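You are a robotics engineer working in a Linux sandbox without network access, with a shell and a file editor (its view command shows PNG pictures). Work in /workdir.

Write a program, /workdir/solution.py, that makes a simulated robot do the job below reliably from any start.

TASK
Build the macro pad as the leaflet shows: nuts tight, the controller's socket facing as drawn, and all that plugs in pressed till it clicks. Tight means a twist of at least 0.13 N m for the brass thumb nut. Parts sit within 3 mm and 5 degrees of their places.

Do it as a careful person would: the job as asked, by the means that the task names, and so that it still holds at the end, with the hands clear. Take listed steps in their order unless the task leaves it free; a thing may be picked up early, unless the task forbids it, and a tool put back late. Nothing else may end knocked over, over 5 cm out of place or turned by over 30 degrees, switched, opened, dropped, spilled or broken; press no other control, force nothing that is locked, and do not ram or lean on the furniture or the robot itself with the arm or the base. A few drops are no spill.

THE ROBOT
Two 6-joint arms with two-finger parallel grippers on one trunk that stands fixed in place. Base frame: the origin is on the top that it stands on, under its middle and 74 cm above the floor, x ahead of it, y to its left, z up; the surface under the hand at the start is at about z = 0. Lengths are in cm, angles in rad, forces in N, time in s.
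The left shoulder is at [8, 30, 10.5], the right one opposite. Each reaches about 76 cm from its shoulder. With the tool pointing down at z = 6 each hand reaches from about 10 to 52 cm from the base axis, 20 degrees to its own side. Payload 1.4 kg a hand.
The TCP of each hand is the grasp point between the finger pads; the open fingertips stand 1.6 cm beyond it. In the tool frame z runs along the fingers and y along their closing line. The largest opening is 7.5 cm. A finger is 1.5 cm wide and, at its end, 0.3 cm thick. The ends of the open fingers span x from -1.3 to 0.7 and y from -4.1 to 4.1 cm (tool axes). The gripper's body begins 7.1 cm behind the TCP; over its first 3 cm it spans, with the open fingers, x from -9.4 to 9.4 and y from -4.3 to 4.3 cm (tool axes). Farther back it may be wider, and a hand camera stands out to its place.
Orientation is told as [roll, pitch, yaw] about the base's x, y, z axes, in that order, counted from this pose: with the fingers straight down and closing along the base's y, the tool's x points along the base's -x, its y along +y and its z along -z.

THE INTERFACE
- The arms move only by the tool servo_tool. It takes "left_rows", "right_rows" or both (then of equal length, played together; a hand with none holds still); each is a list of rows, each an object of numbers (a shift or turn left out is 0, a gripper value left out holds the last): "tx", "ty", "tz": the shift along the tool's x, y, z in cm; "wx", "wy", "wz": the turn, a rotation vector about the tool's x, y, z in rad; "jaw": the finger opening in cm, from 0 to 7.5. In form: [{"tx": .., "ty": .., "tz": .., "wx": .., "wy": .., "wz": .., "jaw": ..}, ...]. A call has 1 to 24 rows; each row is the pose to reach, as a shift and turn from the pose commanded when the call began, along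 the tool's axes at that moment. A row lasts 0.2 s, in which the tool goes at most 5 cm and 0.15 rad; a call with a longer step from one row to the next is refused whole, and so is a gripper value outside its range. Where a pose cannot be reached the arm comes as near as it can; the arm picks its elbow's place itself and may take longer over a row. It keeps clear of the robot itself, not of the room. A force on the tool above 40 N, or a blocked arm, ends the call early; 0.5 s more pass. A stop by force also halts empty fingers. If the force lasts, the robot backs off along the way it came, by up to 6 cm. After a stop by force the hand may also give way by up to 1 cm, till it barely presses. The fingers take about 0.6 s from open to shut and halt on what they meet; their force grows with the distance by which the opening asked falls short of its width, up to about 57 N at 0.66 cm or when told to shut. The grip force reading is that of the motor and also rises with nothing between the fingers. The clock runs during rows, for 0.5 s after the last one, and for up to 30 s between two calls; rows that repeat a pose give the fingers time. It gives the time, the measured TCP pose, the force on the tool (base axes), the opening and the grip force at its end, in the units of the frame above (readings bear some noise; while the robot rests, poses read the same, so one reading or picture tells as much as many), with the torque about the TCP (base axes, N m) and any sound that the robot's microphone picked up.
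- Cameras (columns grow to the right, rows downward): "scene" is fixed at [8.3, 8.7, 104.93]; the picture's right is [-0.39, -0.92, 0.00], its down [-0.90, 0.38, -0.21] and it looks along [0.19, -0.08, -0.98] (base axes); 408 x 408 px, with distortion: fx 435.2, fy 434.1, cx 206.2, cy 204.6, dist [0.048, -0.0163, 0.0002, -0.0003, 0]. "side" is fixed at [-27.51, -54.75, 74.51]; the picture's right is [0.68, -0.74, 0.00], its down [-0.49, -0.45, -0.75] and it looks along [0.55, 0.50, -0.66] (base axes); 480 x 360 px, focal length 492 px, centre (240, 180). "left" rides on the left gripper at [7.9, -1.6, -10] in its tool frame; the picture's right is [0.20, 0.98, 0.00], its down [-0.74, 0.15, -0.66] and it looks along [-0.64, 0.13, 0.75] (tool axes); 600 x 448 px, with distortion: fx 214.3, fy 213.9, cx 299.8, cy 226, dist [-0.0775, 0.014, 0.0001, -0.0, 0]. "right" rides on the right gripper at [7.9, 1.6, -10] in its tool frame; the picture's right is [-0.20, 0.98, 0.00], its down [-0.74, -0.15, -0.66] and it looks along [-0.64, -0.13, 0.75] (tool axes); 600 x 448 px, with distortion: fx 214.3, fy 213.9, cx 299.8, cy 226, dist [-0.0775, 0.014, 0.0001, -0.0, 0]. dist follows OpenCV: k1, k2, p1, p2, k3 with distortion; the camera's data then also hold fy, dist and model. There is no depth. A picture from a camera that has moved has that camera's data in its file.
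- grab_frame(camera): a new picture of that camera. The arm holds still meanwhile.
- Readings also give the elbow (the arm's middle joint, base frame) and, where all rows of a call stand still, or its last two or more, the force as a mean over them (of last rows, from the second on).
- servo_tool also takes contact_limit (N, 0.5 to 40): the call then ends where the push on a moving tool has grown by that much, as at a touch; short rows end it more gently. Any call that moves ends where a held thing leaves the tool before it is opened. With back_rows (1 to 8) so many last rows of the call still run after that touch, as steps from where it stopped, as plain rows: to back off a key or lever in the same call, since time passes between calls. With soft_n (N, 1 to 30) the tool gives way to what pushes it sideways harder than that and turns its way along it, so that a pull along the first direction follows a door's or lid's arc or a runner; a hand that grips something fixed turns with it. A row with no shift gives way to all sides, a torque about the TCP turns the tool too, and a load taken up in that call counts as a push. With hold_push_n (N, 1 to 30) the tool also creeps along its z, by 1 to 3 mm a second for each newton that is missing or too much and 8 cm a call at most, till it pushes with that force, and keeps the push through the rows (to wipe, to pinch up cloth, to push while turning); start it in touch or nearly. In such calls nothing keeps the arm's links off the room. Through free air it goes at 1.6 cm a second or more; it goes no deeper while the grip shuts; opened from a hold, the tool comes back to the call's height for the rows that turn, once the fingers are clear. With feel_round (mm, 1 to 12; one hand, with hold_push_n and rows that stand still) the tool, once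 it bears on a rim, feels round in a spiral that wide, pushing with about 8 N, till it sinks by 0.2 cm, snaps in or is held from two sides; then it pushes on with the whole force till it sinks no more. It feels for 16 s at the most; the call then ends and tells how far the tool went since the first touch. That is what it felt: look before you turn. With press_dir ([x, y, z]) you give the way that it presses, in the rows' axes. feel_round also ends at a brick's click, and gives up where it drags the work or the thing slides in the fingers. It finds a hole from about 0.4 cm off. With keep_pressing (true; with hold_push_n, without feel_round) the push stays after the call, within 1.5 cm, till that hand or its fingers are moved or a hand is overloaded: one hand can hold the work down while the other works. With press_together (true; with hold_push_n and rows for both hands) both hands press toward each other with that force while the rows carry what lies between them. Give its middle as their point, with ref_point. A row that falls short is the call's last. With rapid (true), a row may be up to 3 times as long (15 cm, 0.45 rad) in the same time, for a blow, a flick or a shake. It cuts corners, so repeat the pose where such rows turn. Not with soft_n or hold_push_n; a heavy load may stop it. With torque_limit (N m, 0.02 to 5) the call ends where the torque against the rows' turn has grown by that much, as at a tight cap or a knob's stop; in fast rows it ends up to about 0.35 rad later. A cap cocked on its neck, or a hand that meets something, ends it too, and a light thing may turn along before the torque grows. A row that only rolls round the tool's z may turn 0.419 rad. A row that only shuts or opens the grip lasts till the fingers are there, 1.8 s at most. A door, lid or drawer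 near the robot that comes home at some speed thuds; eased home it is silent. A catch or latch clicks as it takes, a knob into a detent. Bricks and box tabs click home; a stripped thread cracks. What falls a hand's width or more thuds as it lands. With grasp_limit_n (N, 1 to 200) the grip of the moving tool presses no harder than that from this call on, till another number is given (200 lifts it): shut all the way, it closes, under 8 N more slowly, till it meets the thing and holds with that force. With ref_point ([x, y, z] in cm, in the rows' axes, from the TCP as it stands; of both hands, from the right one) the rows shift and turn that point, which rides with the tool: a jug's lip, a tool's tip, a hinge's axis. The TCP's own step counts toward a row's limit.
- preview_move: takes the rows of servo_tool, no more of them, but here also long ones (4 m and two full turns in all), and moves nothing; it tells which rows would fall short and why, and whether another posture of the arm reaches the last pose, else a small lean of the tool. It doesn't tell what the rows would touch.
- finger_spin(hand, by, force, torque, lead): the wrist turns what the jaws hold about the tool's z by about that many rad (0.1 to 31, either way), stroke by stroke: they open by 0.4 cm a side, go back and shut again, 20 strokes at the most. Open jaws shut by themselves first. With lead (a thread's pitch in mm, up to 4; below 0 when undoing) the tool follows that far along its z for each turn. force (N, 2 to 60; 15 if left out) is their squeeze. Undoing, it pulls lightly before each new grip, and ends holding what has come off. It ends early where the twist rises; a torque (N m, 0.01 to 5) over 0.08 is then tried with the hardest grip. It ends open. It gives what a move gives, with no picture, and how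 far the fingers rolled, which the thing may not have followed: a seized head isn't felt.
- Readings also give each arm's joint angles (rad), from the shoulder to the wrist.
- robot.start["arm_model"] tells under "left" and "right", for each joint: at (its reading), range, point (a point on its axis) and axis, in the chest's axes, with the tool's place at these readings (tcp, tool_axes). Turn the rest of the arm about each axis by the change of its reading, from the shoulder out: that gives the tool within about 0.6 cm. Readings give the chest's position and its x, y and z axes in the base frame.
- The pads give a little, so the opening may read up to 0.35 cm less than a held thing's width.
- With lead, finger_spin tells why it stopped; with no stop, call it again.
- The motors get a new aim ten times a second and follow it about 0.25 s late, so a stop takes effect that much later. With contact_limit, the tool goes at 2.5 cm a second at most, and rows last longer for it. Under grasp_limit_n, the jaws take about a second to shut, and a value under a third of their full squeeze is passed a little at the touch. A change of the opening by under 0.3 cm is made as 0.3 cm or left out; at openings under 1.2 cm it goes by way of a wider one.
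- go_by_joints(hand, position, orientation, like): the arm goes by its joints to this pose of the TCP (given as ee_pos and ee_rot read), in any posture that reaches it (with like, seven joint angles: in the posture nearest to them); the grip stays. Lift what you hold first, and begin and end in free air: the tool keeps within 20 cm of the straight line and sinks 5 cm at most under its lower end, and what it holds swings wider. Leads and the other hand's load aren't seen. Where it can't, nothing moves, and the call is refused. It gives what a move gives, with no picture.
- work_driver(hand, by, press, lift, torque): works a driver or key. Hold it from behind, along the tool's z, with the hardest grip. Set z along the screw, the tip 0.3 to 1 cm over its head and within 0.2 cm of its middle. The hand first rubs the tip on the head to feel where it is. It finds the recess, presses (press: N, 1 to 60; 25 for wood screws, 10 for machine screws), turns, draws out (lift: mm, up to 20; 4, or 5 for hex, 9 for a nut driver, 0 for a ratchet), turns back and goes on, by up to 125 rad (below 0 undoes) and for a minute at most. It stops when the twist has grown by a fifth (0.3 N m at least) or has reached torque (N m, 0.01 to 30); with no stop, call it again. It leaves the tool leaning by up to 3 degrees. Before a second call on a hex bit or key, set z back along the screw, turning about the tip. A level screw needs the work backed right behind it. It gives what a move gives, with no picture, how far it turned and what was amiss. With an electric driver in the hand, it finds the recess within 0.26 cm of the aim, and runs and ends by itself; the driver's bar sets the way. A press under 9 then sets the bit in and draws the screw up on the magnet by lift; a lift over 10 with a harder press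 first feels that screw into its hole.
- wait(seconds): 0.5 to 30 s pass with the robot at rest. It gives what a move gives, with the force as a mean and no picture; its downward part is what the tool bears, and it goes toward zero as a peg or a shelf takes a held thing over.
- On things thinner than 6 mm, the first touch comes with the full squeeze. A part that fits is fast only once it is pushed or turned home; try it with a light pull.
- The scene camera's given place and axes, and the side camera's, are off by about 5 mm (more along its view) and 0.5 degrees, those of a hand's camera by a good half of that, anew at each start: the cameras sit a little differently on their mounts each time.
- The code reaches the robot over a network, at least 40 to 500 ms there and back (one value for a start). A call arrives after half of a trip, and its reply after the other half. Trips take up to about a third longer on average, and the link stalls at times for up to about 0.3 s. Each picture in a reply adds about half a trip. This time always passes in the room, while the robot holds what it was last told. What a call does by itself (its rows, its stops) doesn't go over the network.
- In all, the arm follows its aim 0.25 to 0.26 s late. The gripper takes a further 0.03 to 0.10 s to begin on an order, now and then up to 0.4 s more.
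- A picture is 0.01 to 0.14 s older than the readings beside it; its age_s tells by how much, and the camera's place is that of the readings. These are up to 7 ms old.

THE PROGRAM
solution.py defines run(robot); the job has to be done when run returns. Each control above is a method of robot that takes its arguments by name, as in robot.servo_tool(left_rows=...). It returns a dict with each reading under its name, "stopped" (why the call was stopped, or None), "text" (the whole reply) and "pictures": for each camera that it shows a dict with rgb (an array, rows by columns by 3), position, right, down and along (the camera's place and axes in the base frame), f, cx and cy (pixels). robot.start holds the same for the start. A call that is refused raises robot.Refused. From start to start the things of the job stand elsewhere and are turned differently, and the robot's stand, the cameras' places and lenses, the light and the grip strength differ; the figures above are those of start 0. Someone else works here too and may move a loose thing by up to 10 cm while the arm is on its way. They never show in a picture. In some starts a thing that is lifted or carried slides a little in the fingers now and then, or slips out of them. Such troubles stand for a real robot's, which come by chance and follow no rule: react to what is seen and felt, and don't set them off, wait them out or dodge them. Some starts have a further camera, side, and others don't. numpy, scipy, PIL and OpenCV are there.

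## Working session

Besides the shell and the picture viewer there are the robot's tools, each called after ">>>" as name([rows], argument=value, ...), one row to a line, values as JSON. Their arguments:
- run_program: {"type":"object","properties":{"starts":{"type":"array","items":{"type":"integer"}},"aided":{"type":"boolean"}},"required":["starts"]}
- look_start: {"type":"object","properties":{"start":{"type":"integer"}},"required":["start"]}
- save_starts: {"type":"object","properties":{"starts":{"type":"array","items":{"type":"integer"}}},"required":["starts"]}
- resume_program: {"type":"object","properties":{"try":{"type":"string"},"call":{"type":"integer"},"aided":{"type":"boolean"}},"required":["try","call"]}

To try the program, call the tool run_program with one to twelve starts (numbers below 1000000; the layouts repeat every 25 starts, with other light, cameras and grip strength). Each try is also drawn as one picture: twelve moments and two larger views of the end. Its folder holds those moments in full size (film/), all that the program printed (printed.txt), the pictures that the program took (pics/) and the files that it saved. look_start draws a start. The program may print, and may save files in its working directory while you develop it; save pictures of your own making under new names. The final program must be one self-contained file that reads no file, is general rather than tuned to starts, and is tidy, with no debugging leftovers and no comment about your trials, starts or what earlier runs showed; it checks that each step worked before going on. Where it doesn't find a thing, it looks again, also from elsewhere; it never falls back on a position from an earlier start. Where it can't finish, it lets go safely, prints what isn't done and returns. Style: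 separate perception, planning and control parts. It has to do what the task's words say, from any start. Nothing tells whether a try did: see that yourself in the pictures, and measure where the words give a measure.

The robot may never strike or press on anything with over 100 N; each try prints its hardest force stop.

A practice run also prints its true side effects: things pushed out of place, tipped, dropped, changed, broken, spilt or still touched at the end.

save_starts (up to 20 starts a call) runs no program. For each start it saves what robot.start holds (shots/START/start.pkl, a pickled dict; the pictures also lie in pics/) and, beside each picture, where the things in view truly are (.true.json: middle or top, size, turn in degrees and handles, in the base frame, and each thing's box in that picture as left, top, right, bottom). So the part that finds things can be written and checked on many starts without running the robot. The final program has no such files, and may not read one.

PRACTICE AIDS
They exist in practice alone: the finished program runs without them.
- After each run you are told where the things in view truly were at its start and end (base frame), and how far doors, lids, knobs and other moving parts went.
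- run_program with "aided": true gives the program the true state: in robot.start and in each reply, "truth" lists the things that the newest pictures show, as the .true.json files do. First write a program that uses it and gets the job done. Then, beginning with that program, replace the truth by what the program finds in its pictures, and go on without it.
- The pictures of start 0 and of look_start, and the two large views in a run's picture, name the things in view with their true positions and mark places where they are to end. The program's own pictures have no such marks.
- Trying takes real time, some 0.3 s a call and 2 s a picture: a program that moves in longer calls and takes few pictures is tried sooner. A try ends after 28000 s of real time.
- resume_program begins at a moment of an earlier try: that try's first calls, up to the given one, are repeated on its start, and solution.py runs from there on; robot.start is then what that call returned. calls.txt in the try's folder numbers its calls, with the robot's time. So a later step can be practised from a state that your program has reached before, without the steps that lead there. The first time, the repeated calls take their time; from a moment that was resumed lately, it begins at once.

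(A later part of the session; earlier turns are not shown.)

```bash
cd /workdir; cat src/30_view.py src/32_plates.py
```

```text
# ================================================================ perception: pictures

TABLE_RGB = np.array([95.0, 105.0, 115.0])      # every picture is balanced to give the table this colour

ROUND = np.linspace(0, 2 * math.pi, 16, endpoint=False)

# A finger, as corners of slices across it: x from, x to, thickness, z.
WIDE_OPEN, FINGERTIP = 7.5, 1.56
FINGER_SLICES = ((-0.55, 0.61, 0.28, FINGERTIP), (-2.53, 0.69, 0.65, -0.9), (-6.2, 0.8, 2.6, -5.3), (-7.0, 0.8, 2.6, -7.0))


def finger_corners(opening, side):
    return np.array([(x, side * (opening / 2 + y), z) for far, near, thick, z in FINGER_SLICES
                     for x in (far, near) for y in (0, thick)])


def box_corners(xs, ys, zs):
    return np.array([(x, y, z) for x in xs for y in ys for z in zs], float)


class Lens:
    def __init__(self, picture):
        self.focal = np.array([picture["f"], picture.get("fy", picture["f"])])
        self.middle = np.array([picture["cx"], picture["cy"]])
        self.bend = np.array(picture.get("dist", [0.0] * 5))[:2]
        self.height, self.width = picture["rgb"].shape[:2]

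    def _stretch(self, flat):
        square = np.minimum((flat * flat).sum(-1, keepdims=True), 4.0)
        return 1 + self.bend[0] * square + self.bend[1] * square ** 2

    def project(self, points):
        """Pixels of points in the camera's frame; what lies behind it lands far outside."""
        flat = points[..., :2] / np.maximum(points[..., 2:], 1e-2)
        return flat * self._stretch(flat) * self.focal + self.middle

    def rays(self, pixels):
        bent = (np.asarray(pixels, float) - self.middle) / self.focal
        flat = bent
        for _ in range(8):
            flat = bent / self._stretch(flat)
        return np.concatenate([flat, np.ones_like(flat[..., :1])], -1)


def sample(image, pixels, method=cv2.INTER_LINEAR, border=cv2.BORDER_REPLICATE):
    """The image's values at pixels of any array shape."""
    grid = np.clip(pixels, -1e4, 1e4).astype(np.float32)
    shape = grid.shape[:-1]
    if grid.ndim != 3:
        grid = grid.reshape(-1, 1, 2)
    return cv2.remap(image, grid, None, method, borderMode=border).reshape(shape + image.shape[2:])


def tones(rgb):
    """Brightness, warmth (red over blue) and greenness, as logarithms; the table's are all 0."""
    r, g, b = np.moveaxis(np.log((rgb + 10) / (TABLE_RGB + 10).astype(np.float32)), -1, 0)
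    return np.stack([(r + g + b) / 3, r - b, g - (r + b) / 2], -1)


def fill_hull(image, pixels, value):
    if len(pixels) > 2:
        corners = np.round(np.clip(pixels, -2000, 2000) * 8).astype(np.int32)
        cv2.fillConvexPoly(image, cv2.convexHull(corners), value, shift=3)


def beside_gripper(lens, body, opening):
    """The pixels of a hand's camera that its own gripper leaves free."""
    to_camera = inverse(body.camera_in_hand())
    solids = [box_corners((-8, -0.1), (-4.7, 4.7), (-6.9, -9.5)), box_corners((-8, -1), (-4, 4), (-9, -15))]
    for side in (-1, 1):
        corners = finger_corners(opening, side)
        solids += [corners[i:i + 8] for i in (0, 4, 8)]
    free = np.ones((lens.height, lens.width), np.uint8)
    for corners in solids:
        fill_hull(free, lens.project(carry(to_camera, corners)), 0)
    return free


class View:
    """A picture of a hand's camera, with the arm's state when it was taken."""

    def __init__(self, picture, body, reading, opening, robot_balls=(), last_table=TABLE_RGB):
        self.body, self.reading, self.opening = body, reading, opening
        self.lens = Lens(picture)
        self.raw = picture["rgb"]
        self.robot_balls = robot_balls
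        self.update()
        self.mask_robot()
        self.table = self._table_colour(last_table)

    def update(self):
        """Takes up the arm's latest calibration."""
        self.hand = self.body.hand(self.reading)
        self.camera = self.hand @ self.body.camera_in_hand()

    def mask_robot(self):
        self.free = beside_gripper(self.lens, self.body, self.opening)
        self.forget()
        for ball in self.robot_balls:
            middle = carry(inverse(self.camera), ball[:3])
            if middle[2] > 0.3 * ball[3] and norm(middle) > 1.2 * ball[3]:
                first = unit(cross(middle, [1.0, 0.1, 0]))
                second = unit(cross(middle, first))
                rim = middle + ball[3] * (np.outer(np.cos(ROUND), first) + np.outer(np.sin(ROUND), second))
                fill_hull(self.free, self.lens.project(rim[rim[:, 2] > 0.5]), 0)

    def mask_solid(self, corners):
        """Leaves out what a convex thing hides."""
        fill_hull(self.free, self.project(corners), 0)
        self.forget("clearance", "bare")

    def _table_colour(self, last):
        small = cv2.resize(self.raw, None, fx=0.25, fy=0.25, interpolation=cv2.INTER_AREA).astype(float) + 1
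        rgb = small[cv2.resize(self.free, small.shape[1::-1], interpolation=cv2.INTER_NEAREST) > 0]
        blue = np.log(rgb[:, 2] / rgb[:, 0])
        green = np.log(rgb[:, 1]) - np.log(rgb[:, 0] * rgb[:, 2]) / 2
        like = (blue > 0.07) & (blue < 0.42) & (np.abs(green - 0.01) < 0.07) & (rgb[:, 1] > 45)
        if like.mean() < 0.08:
            return last
        counts, bins = np.histogram(blue[like], np.arange(0.07, 0.43, 0.01))
        usual = bins[np.convolve(counts, np.ones(5), "same").argmax()] + 0.005
        return np.median(rgb[like & (np.abs(blue - usual) < 0.03)], 0)

    def rgb(self):
        return cv2.GaussianBlur(self.raw.astype(np.float32), (0, 0), 0.7) * (TABLE_RGB / self.table).astype(np.float32)

    def tones(self):
        return tones(cv2.GaussianBlur(self.rgb, (0, 0), 0.7))

    def clearance(self):
        """Each pixel's distance from the gripper and from the picture's border."""
        framed = cv2.copyMakeBorder(self.free, 1, 1, 1, 1, cv2.BORDER_CONSTANT, value=0)
        return cv2.distanceTransform(framed, cv2.DIST_L2, 3)[1:-1, 1:-1]

    def bare(self):
        """The pixels that show bare table."""
        return cv2.erode((table_like(self.tones) & (self.clearance > 3)).astype(np.uint8), np.ones((2, 2)))

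    def forget(self, *names):
        """Frees the working copies of the picture; they are made again when needed."""
        for name in names or ("rgb", "tones", "clearance"):
            self.__dict__.pop(name, None)

    def retire(self):
        """Frees the picture; only where it shows bare table is kept."""
        self.bare = self.bare
        self.forget("raw", "free", "rgb", "tones", "clearance")

    def project(self, points):
        return self.lens.project(carry(inverse(self.camera), points))

    def shows(self, pixels, margin=2.0):
        return sample(self.clearance, pixels, cv2.INTER_NEAREST, cv2.BORDER_CONSTANT) > margin

    def on_plane(self, pixels, height):
        """Where the rays through these pixels meet a level plane; far away if they do not."""
        rays, eye = self.lens.rays(pixels) @ self.camera[:3, :3].T, self.camera[:3, 3]
        return eye + rays * (height - eye[2]) / np.minimum(rays[..., 2:], -1e-3)

    def sharpness(self, points):
        return level_sharpness(self.lens, self.camera, points)


def finger_rims(opening):
    """Points along the outlines of both fingertips as the hand's camera sees them, and the outlines' directions."""
    points, ways = [], []
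    for side in (-1, 1):
        corners = finger_corners(opening, side)[[7, 3, 2, 0, 4]]
        for start, end, count in zip(corners, corners[1:], (8, 3, 3, 8)):
            points += [start + share * (end - start) for share in np.linspace(0.2, 0.8, count)]
            ways += [side * (end - start)] * count
    return np.array(points), np.array(ways)


def camera_shift(views):
    """How far a hand's camera is from its stated place, judged by where its views show the fingertips."""
    grey = np.median([view.rgb.mean(-1) for view in views], 0).astype(np.float32)
    points, ways = finger_rims(views[0].opening)
    shift = np.zeros(3)

    def seen(local):
        return views[0].lens.project(carry(inverse(views[0].body.mount), local - shift))

    for reach in (9, 7, 4, 2, 2):
        pixels, offsets = seen(points), np.arange(-reach, reach + 0.1, 0.25)
        along = unit(seen(points + 0.01 * ways) - pixels)
        across = np.c_[-along[:, 1], along[:, 0]]
        profiles = sample(grey, pixels[:, None] + across[:, None] * offsets[:, None], cv2.INTER_CUBIC)
        gaps = offsets[np.gradient(profiles, axis=1).argmax(1)]
        effect = np.stack([((seen(points - 1e-3 * axis) - pixels) * across).sum(1) / 1e-3 for axis in np.eye(3)], 1)
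        step = np.zeros(3)
        for _ in range(5):
            weighed = effect.T / ((reach / 6) ** 2 + (gaps - effect @ step) ** 2)
            step = np.linalg.solve(weighed @ effect + np.eye(3) / 0.3 ** 2, weighed @ gaps - shift / 0.3 ** 2)
        shift = shift + step
    return shift


def level_sharpness(lens, camera, points):
    """Pixels per cm with which a camera sees a level surface at these points."""
    local = carry(inverse(camera), points)
    return lens.focal[0] * np.sqrt(np.abs(camera[2, 3] - points[..., 2]) / np.maximum(local[..., 2], 1.0) ** 3)


def table_like(tone):
    """Bare table, shadows included."""
    light, warm, green = np.moveaxis(tone, -1, 0)
    return (np.abs(warm) < 0.085) & (np.abs(green) < 0.055) & (light > -0.6) & (light < 0.4)


class Grid:
    """Cells over the table; rows run along x, columns along y."""

    def __init__(self, step, xs=(-8, 64), ys=(-100, 50)):
        self.step, self.corner = step, np.array([xs[0], ys[0]], float)
        self.x, self.y = np.meshgrid(np.arange(*xs, step), np.arange(*ys, step), indexing="ij")
        self.shape = self.x.shape

    def points(self, height):
        return np.stack([self.x, self.y, np.full(self.shape, float(height))], -1)

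    def pixels(self, points):
        return ((np.asarray(points)[..., :2] - self.corner) / self.step)[..., ::-1]

    def place(self, pixels):
        return np.asarray(pixels, float)[..., ::-1] * self.step + self.corner


def mosaic(views, grid, height):
    """The views' colours on a level plane, each cell from the view that shows it best, and how well."""
    points = grid.points(height)
    rgb, best = np.zeros(grid.shape + (3,), np.float32), np.zeros(grid.shape, np.float32)
    for view in views:
        pixels = view.project(points)
        worth = view.sharpness(points) * view.shows(pixels, 4)
        worth *= (view.camera[2, 3] - height) / np.linalg.norm(points - view.camera[:3, 3], axis=-1)
        better = worth > best
        rgb[better], best[better] = sample(view.rgb, pixels)[better], worth[better]
    return rgb, best


# ================================================================ perception: plates

TONE_BLUR = np.array([0.12, 0.04, 0.04], np.float32)
EDGE_MIX = np.array([[0.33, 0.33, 0.33], [1.0, 0, -0.85], [-0.6, 1.1, -0.5]], np.float32).T


def likeness(tone, *shades):
    """How well tones match any of these shades, from 0 to 1."""
    ranges = [np.array(SHADES[shade], np.float32).T for shade in shades]
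    beyond = [np.maximum(np.maximum(low - tone, tone - high), 0) / TONE_BLUR for low, high in ranges]
    return np.exp(-0.5 * np.min([(far * far).sum(-1) for far in beyond], 0))


def steps_along(profiles, width):
    """At each place of the profiles, the mean over the samples before it less that over those after it."""
    kernel = np.r_[np.ones(width), 0, -np.ones(width)].astype(np.float32) / width
    return cv2.filter2D(profiles, -1, kernel[None], borderType=cv2.BORDER_REPLICATE)


def trace_rims(view, thing, frame, reach):
    """Looks for a thing's rims within reach (pixels) of where its pose puts them.

    Gives, for the samples that the view shows: how the pose moves each across its rim, how far it
    is from the rim in the picture, that distance's spread (infinite where no rim is seen).
    """
    to_camera = inverse(view.camera) @ frame

    def seen(local):
        return view.lens.project(carry(to_camera, local))

    points, across, flank, vague = thing.outline(seen, reach >= 4)
    pixels = seen(points)
    keep = view.shows(pixels, 3) if len(points) else np.zeros(0, bool)
    if keep.sum() < 4:
        return np.zeros((0, 6)), np.zeros(0), np.zeros(0)
    points, pixels, across, flank, vague = (values[keep] for values in (points, pixels, across, flank, vague))

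    pitch = 0.5 if reach < 4 else 1.0
    offsets = np.arange(-math.ceil(reach / pitch) - 4, math.ceil(reach / pitch) + 5) * pitch
    line = pixels[:, None] + across[:, None] * offsets[:, None]
    rgb = sample(view.rgb, line)
    step = steps_along(likeness(tones(rgb), *thing.shades), 4)
    if reach < 4:
        slope = np.linalg.norm(steps_along(rgb @ EDGE_MIX, 1), axis=-1)
        worth = slope * np.clip(cv2.dilate(step, np.ones((1, 5))) / 0.3, 0, 1) / 3.0
    else:
        worth = step * 3.0 * np.exp(-0.5 * (offsets / reach) ** 2)
    worth = worth * view.shows(line, 2)
    rows, best = np.arange(len(worth)), worth[:, 4:-4].argmax(1) + 4
    before, peak, after = (worth[rows, best + i] for i in (-1, 0, 1))
    found = (peak > 1.0) & (peak >= before) & (peak >= after)
    gaps = offsets[best] + pitch * 0.5 * (before - after) / np.minimum(before - 2 * peak + after, -1e-6)
    spreads = (0.3 + 1.0 / np.maximum(peak, 1.0) + 1.2 * flank) if reach < 4 else reach / 4 + flank / 2
    moves = np.stack([((seen(points + 1e-3 * axis) - pixels) * across).sum(1) / 1e-3 for axis in np.eye(3)], 1)
    return np.hstack([moves, np.cross(points, moves)]), np.where(found, gaps, 0), np.where(found, spreads * vague, np.inf)


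def rim_equations(effect, gaps, spreads, prior_firm, prior_pull):
    """Normal equations of the rim samples, with those that disagree with the rest weighed down."""
    step = np.zeros(6)
    for _ in range(4):
        weights = 1 / (spreads ** 2 + (gaps - effect @ step) ** 2)
        weights *= 1 / (1 + ((gaps - effect @ step) / (3 * spreads)) ** 2)
        firm, pull = effect.T @ (effect * weights[:, None]), -effect.T @ (weights * gaps)
        step = -np.linalg.solve(firm + prior_firm, pull + prior_pull)
    agreeing = np.isfinite(spreads) & (np.abs(gaps - effect @ step) < 2 * spreads)
    return firm, pull, step, agreeing


class Fit:
    """The pose near a guess at which a thing's rims best match some views."""

    def __init__(self, views, thing, guess, spread, reaches):
        self.frame, prior = guess, np.diag(np.asarray(spread, float) ** -2)
        for reach in reaches:
            traces = [trace_rims(view, thing, self.frame, reach) for view in views]
            effect, gaps, spreads = (np.concatenate(part) for part in zip(*traces))
            prior_pull = prior @ twist_of(inverse(guess) @ self.frame)
            self.firm, pull, step, agreeing = rim_equations(effect, gaps, spreads, prior, prior_pull)
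            self.frame = self.frame @ twisted(step)
        self.pull = pull + self.firm @ step
        self.agreeing, self.shown = int(agreeing.sum()), len(agreeing)      # how many samples agree, and of how many
        crosswise = agreeing[np.abs(effect[:, 0]) > np.abs(effect[:, 1])]
        self.good = self.agreeing >= 25 and agreeing.mean() > 0.45 and crosswise.sum() >= max(3, 0.35 * len(crosswise))


class Sighting(Fit):
    """What one view tells about a plate's pose relative to its camera."""

    def __init__(self, view, plate, guess, spread):
        super().__init__([view], plate, guess, spread * np.array([1, 1, 1, 0.12, 0.08, 0.08]), (8, 5, 3, 2, 2))
        self.view, self.relative = view, inverse(view.camera) @ self.frame
        into_plate = adjoint(inverse(self.frame) @ view.hand)
        noise = into_plate @ np.diag(VIEW_NOISE ** 2) @ into_plate.T
        loosen = np.linalg.inv(np.eye(6) + self.firm @ noise)
        self.firm, self.pull = loosen @ self.firm, loosen @ self.pull

    def linearised(self, frame):
        gap = twist_of(inverse(self.view.camera @ self.relative) @ frame)
        weight = 1 / (1 + gap @ self.firm @ gap / 12)
        return weight * self.firm, weight * (self.firm @ gap + self.pull)


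def match_plate(plate, grid, evidence):
    """The level poses (x, y, yaw) at which a plate best covers the evidence for it, with their scores."""
    span = np.arange(-28, 29) * grid.step
    x, y = np.meshgrid(span, span, indexing="ij")
    best, turns = np.full(grid.shape, -9.0, np.float32), np.zeros(grid.shape)
    for yaw in np.arange(0, 2 * math.pi / plate.turns, math.pi / 36):
        u, v = x * math.cos(yaw) + y * math.sin(yaw), y * math.cos(yaw) - x * math.sin(yaw)
        top = plate.covers(u, v)
        beside = ~top & (np.abs(u) < HALF_LENGTH + 1.0) & (np.abs(v) < HALF_WIDTH + 1.0)
        kernel = top / top.sum() - 0.8 * beside / beside.sum()
        score = cv2.filter2D(evidence, -1, kernel.astype(np.float32), borderType=cv2.BORDER_CONSTANT)
        turns[score > best] = yaw
        best = np.maximum(best, score)
    peaks = np.argwhere((best == cv2.dilate(best, np.ones((13, 13)))) & (best > 0.2))
    found = [(float(best[i, j]), (grid.x[i, j], grid.y[i, j], turns[i, j])) for i, j in peaks]
    return sorted(found, reverse=True)


def best_views(views, frame, count):
    """The views that show most of a plate, and most sharply."""
    marks = carry(frame, [(u, v, 0) for u in (-10, -5, 0, 5, 10) for v in (-2.8, 2.8)])
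    worth = [(np.minimum(view.sharpness(marks), 12) * view.shows(view.project(marks), 4)).sum() for view in views]
    return [views[i] for i in np.argsort(worth)[::-1][:count] if worth[i] > 20]


def lift_plate(views, plate, place):
    """A plate's full pose from its level pose in a mosaic, and the share of its rims that is seen."""
    height = plate.thickness + (0 if plate is BASE else STICK_TOP)
    level = flat_pose(place[0], place[1], height, place[2])
    views, fits = best_views(views, level, 5), []
    leans = [(0, 0)] if plate is BASE else [(0, 0), (0.25, 0), (-0.25, 0), (0, 0.08), (0, -0.08)]
    spread = [2, 2, 0.2, 0.03, 0.02, 0.2] if plate is BASE else [2, 2, 0.7, 0.15, 0.08, 0.2]
    for lean in leans if views else ():
        fit = Fit(views, plate, level @ twisted([0, 0, 0, *lean, 0]), spread, (12, 10, 7, 5, 3, 3))
        fits.append((fit.agreeing / max(fit.shown, 60), fit.frame))
        if fits[0][0] > 0.8:
            break
    share, frame = max(fits, key=lambda fit: fit[0], default=(0.0, level))
    return share, frame @ HALF_TURN if plate.turns == 1 and facing(views, plate, frame) < 0 else frame


def facing(views, plate, frame):
    """Above 0 if the views show a plate's ends where this pose puts them, below 0 if they are the other way round."""
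    looks = []
    for turned in (frame @ HALF_TURN, frame):
        seen = [(view, view.project(carry(turned, plate.telltales))) for view in views]
        alike = [likeness(sample(view.tones, pixels), *plate.shades)[view.shows(pixels)] for view, pixels in seen]
        looks.append(np.concatenate(alike + [[0.5]]).mean())
    return looks[0] - looks[1]


def find_plates(views, plates, allowed, taken):
    """For each plate that is found: its pose and the share of its rims that is seen."""
    grid = Grid(0.4, (-8, 60), (-92, 40))
    rgb, worth = mosaic(views, grid, 1.2)
    tone, found = tones(rgb), {}
    for plate in plates:
        evidence = (likeness(tone, *plate.shades) * (worth > 1) * allowed(grid.x, grid.y)).astype(np.float32)
        matches = match_plate(plate, grid, evidence)
        fits = [lift_plate(views, plate, place) + (score,) for score, place in matches[:3] if score > 0.5 * matches[0][0]]
        others = list(taken) + [frame for frame, _ in found.values()]
        fits = [fit for fit in fits if not any(same_place(fit[1], other) for other in others)]
        if fits:
            share, frame, _ = max(fits, key=lambda fit: fit[0] + 0.5 * fit[2])
            found[plate] = frame, share
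    return found


def same_place(first, second):
    gap = twist_of(inverse(first) @ second)
    return norm(gap[:2]) < 1.5 and abs(wrapped(yaw_of(first) - yaw_of(second), math.pi)) < 0.1 and abs(gap[2]) < 0.12
```

```bash
cd /workdir; cat src/33_parts.py src/34_atlas.py src/40_scene.py
```

```text
# ================================================================ perception: small parts

BLOB_HEIGHT = 0.75
ON_TABLE = np.array([0.5, 0.5, 0.03, 0.005, 0.005, 0.3])      # how far a part on the table may be from a first guess

Find = collections.namedtuple("Find", "part score frame")


def find_blobs(view, shade):
    """The places of the patches of a shade that are about as large as a small part."""
    low, high = np.array(SHADES[shade], np.float32).T
    mask = cv2.inRange(view.tones, low - TONE_BLUR / 2, high + TONE_BLUR / 2) & (255 * (view.clearance > 2)).astype(np.uint8)
    _, _, stats, middles = cv2.connectedComponentsWithStats(cv2.morphologyEx(mask, cv2.MORPH_CLOSE, np.ones((5, 5))))
    places = view.on_plane(middles[1:], BLOB_HEIGHT)
    scales = view.lens.focal[0] / carry(inverse(view.camera), places)[:, 2]
    areas, spans = stats[1:, 4] / scales ** 2, stats[1:, 2:4].max(1) / scales
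    return places[(areas > 0.35) & (stats[1:, 4] > 8) & (spans < 6.5) & (view.sharpness(places) > 3)]


def closest_views(views, place, count):
    """The views that show a small place best."""
    ring = place + disc(1.2, 0)[::3]
    worth = np.array([view.sharpness(place) * (view.camera[2, 3] / norm(view.camera[:3, 3] - place))
                      * view.shows(view.project(ring), 3).mean() ** 2 for view in views])
    return [views[i] for i in np.argsort(-worth)[:count] if worth[i] > max(1.0, 0.55 * worth.max())]


def resemblance(view, part, frame):
    """How well a drawing of the part's colour at this pose matches the view: 1 at best."""
    pixels = view.project(carry(frame, part.corners))
    corner = np.floor(pixels.min(0)) - 4
    width, height = np.minimum(np.ceil(pixels.max(0)) + 5 - corner, 200).astype(int)
    drawing = np.zeros((3 * height, 3 * width), np.uint8)
    for solid, value in [(part.corners, 255)] + [(solid, 0) for solid in part.trim]:
        fill_hull(drawing, 3 * (view.project(carry(frame, solid)) - corner) + 1, value)
    drawn = cv2.GaussianBlur(cv2.resize(drawing, (width, height), interpolation=cv2.INTER_AREA) / 255, (0, 0), 1.0)
    window = np.stack(np.meshgrid(np.arange(width), np.arange(height)), -1) + corner
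    shown, rgb = view.shows(window, 2), sample(view.rgb, window)
    drawn, tone = drawn[shown], tones(rgb[shown])
    own = likeness(tone, part.shades[0]) * drawn
    if own.sum() < 1:
        return 0.0
    tint = (tone - NEUTRAL) * ([1, 0, 0] if part is KNOB else [0, 1, 2])
    usual = own @ tint / own.sum()
    seen = np.clip(tint @ usual / (usual @ usual), 0, 1)
    for shade in part.shades[1:]:
        seen = np.maximum(seen, drawn * likeness(tone, shade))
    return (1 - ((seen - drawn) ** 2).sum() / (drawn ** 2).sum()) * min(1.0, own.sum() / drawn.sum() / part.share)


def fit_part(views, part, place):
    """The pose on the table near a place at which a part best matches the views."""
    fits = []
    for yaw in np.arange(0, math.pi / max(part.turns // 2, 1), 0.53) if part.turns else [0]:
        fit = Fit(views, part, flat_pose(*place[:2], 0, yaw), ON_TABLE, (8, 5, 4, 3, 2))
        for turned in (fit.frame, fit.frame @ HALF_TURN) if part.turns == 1 else (fit.frame,):
            looks = np.mean(sorted(resemblance(view, part, turned) for view in views)[-2:])
            fits.append((0.75 * looks + 0.25 * fit.agreeing / max(fit.shown, 20), levelled(turned, 0)))
    return Find(part, *max(fits, key=lambda fit: fit[0]))


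def find_parts(views, shades, allowed):
    """For each patch of these shades in an allowed place, the part that it is most like."""
    finds = []
    for shade in shades:
        places = np.vstack([find_blobs(view, shade) for view in views])
        places = places[allowed(places[:, 0], places[:, 1])]
        while len(places):
            close = np.linalg.norm(places[:, None] - places, axis=-1) < 1.0
            place = np.median(places[close[close.sum(1).argmax()]], 0)
            places = places[np.linalg.norm(places - place, axis=1) > 1.6]
            near = closest_views(views, place, 3)
            if near:
                fits = [fit_part(near, part, place) for part in PARTS if shade in part.shades]
                finds.append(max(fits, key=lambda find: find.score))
    kept = []
    for find in sorted(finds, key=lambda find: -find.score):
        if find.score > find.part.least and all(distance(find.frame, other.frame) > 1.4 for other in kept):
            kept.append(find)
    return kept


# ================================================================ perception: the arms' errors

TIE_HEIGHT = 1.0
VIEW_NOISE = np.array([0.04] * 3 + [0.0025] * 3)      # what the arm's model leaves open in any one view


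def tie_points(views):
    """Corners that two views both show: (view, other view, pixels in the one, pixels in the other)."""
    grid, half, reach = Grid(0.2, (-4, 50), (-90, 50)), 10, 18
    points, maps = grid.points(TIE_HEIGHT), []
    for view in views:
        pixels = view.project(points)
        clear = view.shows(pixels, 3) & (view.sharpness(points) > 3.5)
        flat = np.clip(sample(view.rgb, pixels), 0, 255).astype(np.uint8) * clear[..., None]
        clear = cv2.erode(clear.astype(np.uint8), np.ones((2 * half + 1,) * 2), borderValue=0)
        strength = sum(cv2.cornerMinEigenVal(np.ascontiguousarray(flat[..., c]), 7) for c in range(3)) * clear
        peaks = np.argwhere((strength == cv2.dilate(strength, np.ones((15, 15)))) & (strength > 1.5e-3))
        maps.append((flat, clear, peaks))
        view.forget()
    ties = []
    for i, j in itertools.combinations(range(len(views)), 2):
        (flat, _, peaks), (other, clear, _), pairs = maps[i], maps[j], []
        for row, column in peaks[clear[tuple(peaks.T)] > 0]:
            top, left = max(row - half - reach, 0), max(column - half - reach, 0)
            patch = flat[row - half:row + half + 1, column - half:column + half + 1]
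            score = cv2.matchTemplate(other[top:row + half + reach + 1, left:column + half + reach + 1],
                                      patch, cv2.TM_CCOEFF_NORMED)
            _, best, _, at = cv2.minMaxLoc(score)
            if best > 0.7 and cv2.circle(score, at, 6, -1, -1).max() < best - 0.08:
                pairs.append([(column, row), (left + at[0] + half, top + at[1] + half)])
        if pairs:
            places = np.insert(grid.place(pairs), 2, TIE_HEIGHT, -1)
            ties.append((views[i], views[j], views[i].project(places[:, 0]), views[j].project(places[:, 1])))
    return ties


class Landmark:
    """A plate that stays where it is while views are taken of it."""

    def __init__(self, frame, rest_heights=()):
        self.frame, self.rest_heights, self.sightings = frame, rest_heights, []


class Atlas:
    """Finds the arms' errors, and the landmarks' poses with them, from what the views agree on."""

    def __init__(self, bodies):
        self.bodies, self.views, self.landmarks = bodies, [], []
        self.size = len(Body.SPREAD)

    def _span(self, view):
        first = self.bodies.index(view.body) * self.size
        return slice(first, first + self.size)

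    def _step(self, curvature, slope):
        """Adds what is known of the errors beforehand, and moves them to where all agrees best."""
        count = len(self.bodies) * self.size
        firmness = np.tile(Body.SPREAD ** -2, len(self.bodies))
        curvature[np.arange(count), np.arange(count)] += firmness
        slope[:count] += firmness * np.concatenate([body.errors for body in self.bodies])
        for index, body in enumerate(self.bodies):      # straight ahead of an arm, its readings are out by millimetres only
            span, ahead = slice(index * self.size, (index + 1) * self.size), np.r_[body.chain.foot + [34, 0], 12]
            effect = (adjoint(shifted(*-ahead)) @ body.error_twists(tool_pose(ahead)))[:3]
            curvature[span, span] += effect.T @ effect / 0.5 ** 2
            slope[span] += effect.T @ (body.hand(tool_pose(ahead))[:3, 3] - ahead) / 0.5 ** 2
        step = -np.linalg.solve(curvature, slope)
        for body, change in zip(self.bodies, step[:count].reshape(-1, self.size)):
            body.errors += change
        for view in self.views:
            view.update()
        return step[count:]

    def settle_ties(self, ties):
        """A first calibration, to a few millimetres."""
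        count = len(self.bodies) * self.size
        for scale in (2.0, 1.2, 0.8, 0.5, 0.35, 0.25, 0.2):
            twists = {id(view): view.body.error_twists(view.reading) for view in self.views}
            curvature, slope = np.zeros((count, count)), np.zeros(count)
            for first, second, *pixels in ties:
                gap, parallax, effect = 0, 0, np.zeros((len(pixels[0]), 2, count))
                for view, seen, sign in zip((first, second), pixels, (1, -1)):
                    spot = view.on_plane(seen, TIE_HEIGHT)
                    lean = (spot - view.camera[:3, 3])[:, :2] / (TIE_HEIGHT - view.camera[2, 3])
                    twist = twists[id(view)]
                    moved = twist[:3] + np.cross(twist[3:].T, spot[:, None]).transpose(0, 2, 1)
                    effect[:, :, self._span(view)] += sign * (moved[:, :2] - lean[:, :, None] * moved[:, 2:])
                    gap, parallax = gap + sign * spot[:, :2], parallax + sign * lean
                firm = np.linalg.inv(scale ** 2 * np.eye(2) + 0.6 ** 2 * parallax[:, :, None] * parallax[:, None])
                firm /= 1 + np.einsum("ni,nij,nj->n", gap, firm, gap)[:, None, None]
                curvature += np.einsum("nia,nib->ab", effect, firm @ effect, optimize=True)
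                slope += np.einsum("nia,nij,nj->a", effect, firm, gap)
            self._step(curvature, slope)

    def settle(self, rounds=3):
        """The fine calibration, from the plates' outlines."""
        count = len(self.bodies) * self.size
        total = count + 6 * len(self.landmarks)
        twists = {id(view): view.body.error_twists(view.reading) for view in self.views}
        for _ in range(rounds):
            curvature, slope = np.zeros((total, total)), np.zeros(total)
            for index, mark in enumerate(self.landmarks):
                own = slice(count + 6 * index, count + 6 * index + 6)
                into_mark = adjoint(inverse(mark.frame))
                for sighting in mark.sightings:
                    firm, pull = sighting.linearised(mark.frame)
                    span, effect = self._span(sighting.view), -into_mark @ twists[id(sighting.view)]
                    curvature[own, own] += firm
                    curvature[own, span] += firm @ effect
                    curvature[span, own] += effect.T @ firm
                    curvature[span, span] += effect.T @ firm @ effect
                    slope[own] += pull
                    slope[span] += effect.T @ pull
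                firm, pull = resting(mark.frame, mark.rest_heights)
                curvature[own, own] += firm
                slope[own] += pull
            for mark, step in zip(self.landmarks, self._step(curvature, slope).reshape(-1, 6)):
                mark.frame = mark.frame @ twisted(step)


def resting(frame, heights):
    """Curvature and slope that draw a plate that is nearly level to the nearest height at which it can rest."""
    gap = np.zeros(6)
    spread = np.array([3.0, 3.0, 3.0, 0.5, 0.5, 0.5])
    if len(heights) and tilt_of(frame) < 0.06:
        lean = frame[:3, :3].T @ UP
        gap[2:5] = min((frame[2, 3] - height for height in heights), key=abs), lean[1], -lean[0]
        spread[2:5] = 0.03, 0.004, 0.002
    firm = np.diag(1 / (spread ** 2 + gap ** 2))
    return firm, firm @ gap


# ================================================================ perception: the whole table

def table_end(views):
    """The y at which the table ends on the right, as far as it has been seen."""
    grid = Grid(1.0, (0, 48), (-110, -28))
    rgb, worth = mosaic(views, grid, 0.0)
    seen = worth > 0.8
    share = (table_like(tones(rgb)) & seen).sum(0) / np.maximum(seen.sum(0), 8)
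    bare = np.convolve(share, np.ones(3) / 3, "same") < 0.15
    return float(grid.y[0, np.nonzero(bare[:-1])[0].max(initial=0)] + 2)


def over(thing, frame, points, margin):
    """Which points lie over or under a thing, and how far above its frame's plane."""
    local = carry(inverse(frame), points)
    return (np.abs(local[..., :2]) < thing.half_sizes + margin).all(-1), local[..., 2]


class Scene:
    """All that the views have told about the table."""

    def __init__(self, bodies):
        self.atlas = Atlas(bodies)
        self.views = []              # those that tell where the table is bare
        self.marks = {}              # plate: Landmark, for the plates that lie open to view
        self.finds = []              # what looks like loose small parts
        self.last_seen = {}          # thing: pose, for things that are lost
        self.top = None              # the pad's highest layer so far
        self.pad_in_top = None       # the pad's frame, whose origin is the middle of its foot, in that layer's
        self.table_end = -40.0       # y of the table's right edge; other furniture stands beyond it
        self.kit_end = 40.0          # y beyond which things belong to another job
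        self.leaflets = np.array([(47.0, y) for y in range(-100, 60, 2)])      # points along the leaflets' feet

    @property
    def pad(self):
        return levelled(self.marks[self.top].frame @ self.pad_in_top, 0)

    def in_kit(self, x, y, slack=0.0):
        return (x > -3) & (x < 62) & (y > self.table_end) & (y < self.kit_end + slack)

    def calibrate(self, views):
        """Finds the arms' errors and the plates in the views of a first survey."""
        self.views, self.atlas.views = list(views), list(views)
        for body in self.atlas.bodies:
            body.mount = shifted(*camera_shift([view for view in views if view.body is body])) @ body.mount
        for view in views:
            view.update()
            view.mask_robot()
        self.atlas.settle_ties(tie_points(views))
        self.table_end = table_end(views)
        self.find_plates((TOP_FRAME,), views)
        if TOP_FRAME in self.marks:
            self.kit_end = self.marks[TOP_FRAME].frame[1, 3] + 14
        self.find_plates((SWITCH_PLATE, BOARD, SPACER, CORK, BASE), views)
        for _ in range(2):
            for plate, mark in self.marks.items():
                sightings = [Sighting(view, plate, mark.frame, 0.3) for view in best_views(views, mark.frame, 12)]
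                mark.sightings = [sighting for sighting in sightings if sighting.good]
            self.atlas.settle(4)
        self.take_stock(views)

    def take_stock(self, views):
        """Finds the small parts and the leaflets in the views of a whole survey."""
        self.views, self.finds = list(views), []
        self.find_parts(PARTS, views)
        grid = Grid(1.0, (43, 64), (self.table_end + 2, 50))
        points = grid.points(0.3)
        blocked = (~self.vacant(points) & (self.heights(points, 1.0) == 0)).astype(np.uint8)
        blocked = cv2.morphologyEx(blocked, cv2.MORPH_CLOSE, np.ones((1, 3)))
        blocked = cv2.morphologyEx(blocked, cv2.MORPH_OPEN, np.ones((5, 15)), borderValue=1)
        blocked[-1] = 1
        self.leaflets = np.c_[grid.x[blocked.argmax(0), 0] - 0.5, grid.y[0]]

    def find_plates(self, plates, views, slack=0.0):
        others = [mark.frame for plate, mark in self.marks.items() if plate not in plates]
        found = find_plates(views, plates, lambda x, y: self.in_kit(x, y, slack) & (x < 52), others)
        for plate, (frame, share) in found.items():
            if share > 0.45:
                self.note(plate, turned_like(plate, frame, self.last_seen.get(plate, frame)))

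    def find_parts(self, parts, views, near=None):
        def allowed(x, y):
            return self.in_kit(x, y) if near is None else self.in_kit(x, y, 10) & (np.hypot(x - near[0, 3], y - near[1, 3]) < 14)

        fresh = find_parts(views, sorted({part.shades[0] for part in parts} | ({"black"} if DISPLAY in parts else set())), allowed)
        self.finds = fresh + [old for old in self.finds if all(distance(old.frame, new.frame) > 1.4 for new in fresh)]

    def search(self, thing, views, near):
        """Looks for a lost thing in these views, near a place or everywhere."""
        if thing in LAYERS:
            self.find_plates((thing,), views, 10.0)
        else:
            self.find_parts((thing,), views, near)

    def note(self, plate, frame):
        """Takes a plate as a landmark from now on."""
        heights = (plate.thickness,) if plate is BASE else (plate.thickness, STICK_TOP + plate.thickness)
        self.marks[plate] = Landmark(frame, (LAYER_TOP[plate],) if plate is self.top else heights)
        self.atlas.landmarks.append(self.marks[plate])

    def note_top(self, plate, frame, pad):
        """Takes a plate as the pad's highest layer."""
        self.marks.pop(self.top, None)
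        self.top, self.pad_in_top = plate, inverse(levelled(frame, LAYER_TOP[plate])) @ pad
        self.note(plate, frame)

    def lose(self, thing, frame):
        """Forgets that a thing is at this pose."""
        self.last_seen[thing] = frame
        self.marks.pop(thing, None)
        self.finds = [find for find in self.finds if find.part is not thing or distance(find.frame, frame) > 1.4]

    def whereabouts(self, thing):
        """A thing's pose; None if it is not known."""
        if thing in LAYERS:
            return self.marks[thing].frame if thing in self.marks else None
        finds = [find for find in self.finds if find.part is thing]
        return max(finds, key=lambda find: find.score).frame if finds else None

    def confirm(self, thing, frame, view):
        """A thing's pose as a close view shows it; None if it is not where it was thought to be."""
        if thing in LAYERS:
            sighting = Sighting(view, thing, frame, 0.3)
            if sighting.good and (thing.turns > 1 or facing([view], thing, sighting.frame) > -0.15):
                return sighting.frame
            self.lose(thing, frame)
            return None
        self.lose(thing, frame)
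        self.find_parts((thing,), [view], frame)
        near = [turned_like(thing, find.frame, frame) for find in self.finds if find.part is thing]
        return next((seen for seen in near if norm(twist_of(inverse(frame) @ seen) * [1, 1, 1, 4, 4, 4]) < 1.0), None)

    def add(self, view):
        """Takes in a new view."""
        self.views.append(view)
        self.atlas.views.append(view)
        for plate, mark in self.marks.items():
            if best_views([view], mark.frame, 1):
                sighting = Sighting(view, plate, mark.frame, 0.2)
                if sighting.good:
                    mark.sightings.append(sighting)
        self.atlas.settle(1)
        for old in self.atlas.views[-20:-1]:
            old.forget()
        for old in self.atlas.views[:-20]:
            old.retire()

    def mask_pad(self, view):
        if self.top in self.marks:
            view.mask_solid(carry(self.pad, np.vstack([slab(HALF_LENGTH + 0.2, HALF_WIDTH + 0.2, 0, LAYER_TOP[self.top]),
                                                       slab(POST_U + 1, 1.5, PAD_TOP)])))

    def things(self):
        """Each thing whose pose is known, with that pose."""
        best = {part: sorted((find for find in self.finds if find.part is part), key=lambda find: -find.score) for part in PARTS}
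        return ([(plate, mark.frame) for plate, mark in self.marks.items()]
                + [(part, find.frame) for part, finds in best.items() for find in finds[:2 if part is NUT else 1]])

    def heights(self, points, margin, but=()):
        """How high the known things, but for these, reach at these points."""
        tops = np.zeros(points.shape[:-1])
        for thing, frame in self.things():
            if thing not in but:
                inside, above = over(thing, frame, points, margin)
                tops = np.maximum(tops, inside * (PAD_TOP if thing is self.top else points[..., 2] - above + thing.top))
        return tops

    def lying_on(self, plate):
        """The loose plate that lies on this one, if there is any."""
        points = carry(self.marks[plate].frame, [(u, v, 0) for u in np.linspace(-9.8, 9.8, 21) for v in (-2.6, 0, 2.6)])
        for other, mark in self.marks.items():
            inside, above = over(other, mark.frame, points, 0.0)
            if other not in (plate, self.top) and inside.any() and np.median(above[inside]) < 0:
                return other
        return None

    def vacant(self, points):
        """Whether some view sees bare table through each of these points."""
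        seen = np.zeros(points.shape[:-1], bool)
        for view in self.views:
            seen |= (sample(view.bare, view.project(points), cv2.INTER_NEAREST, cv2.BORDER_CONSTANT) > 0) & (view.sharpness(points) > 4)
        return seen
```

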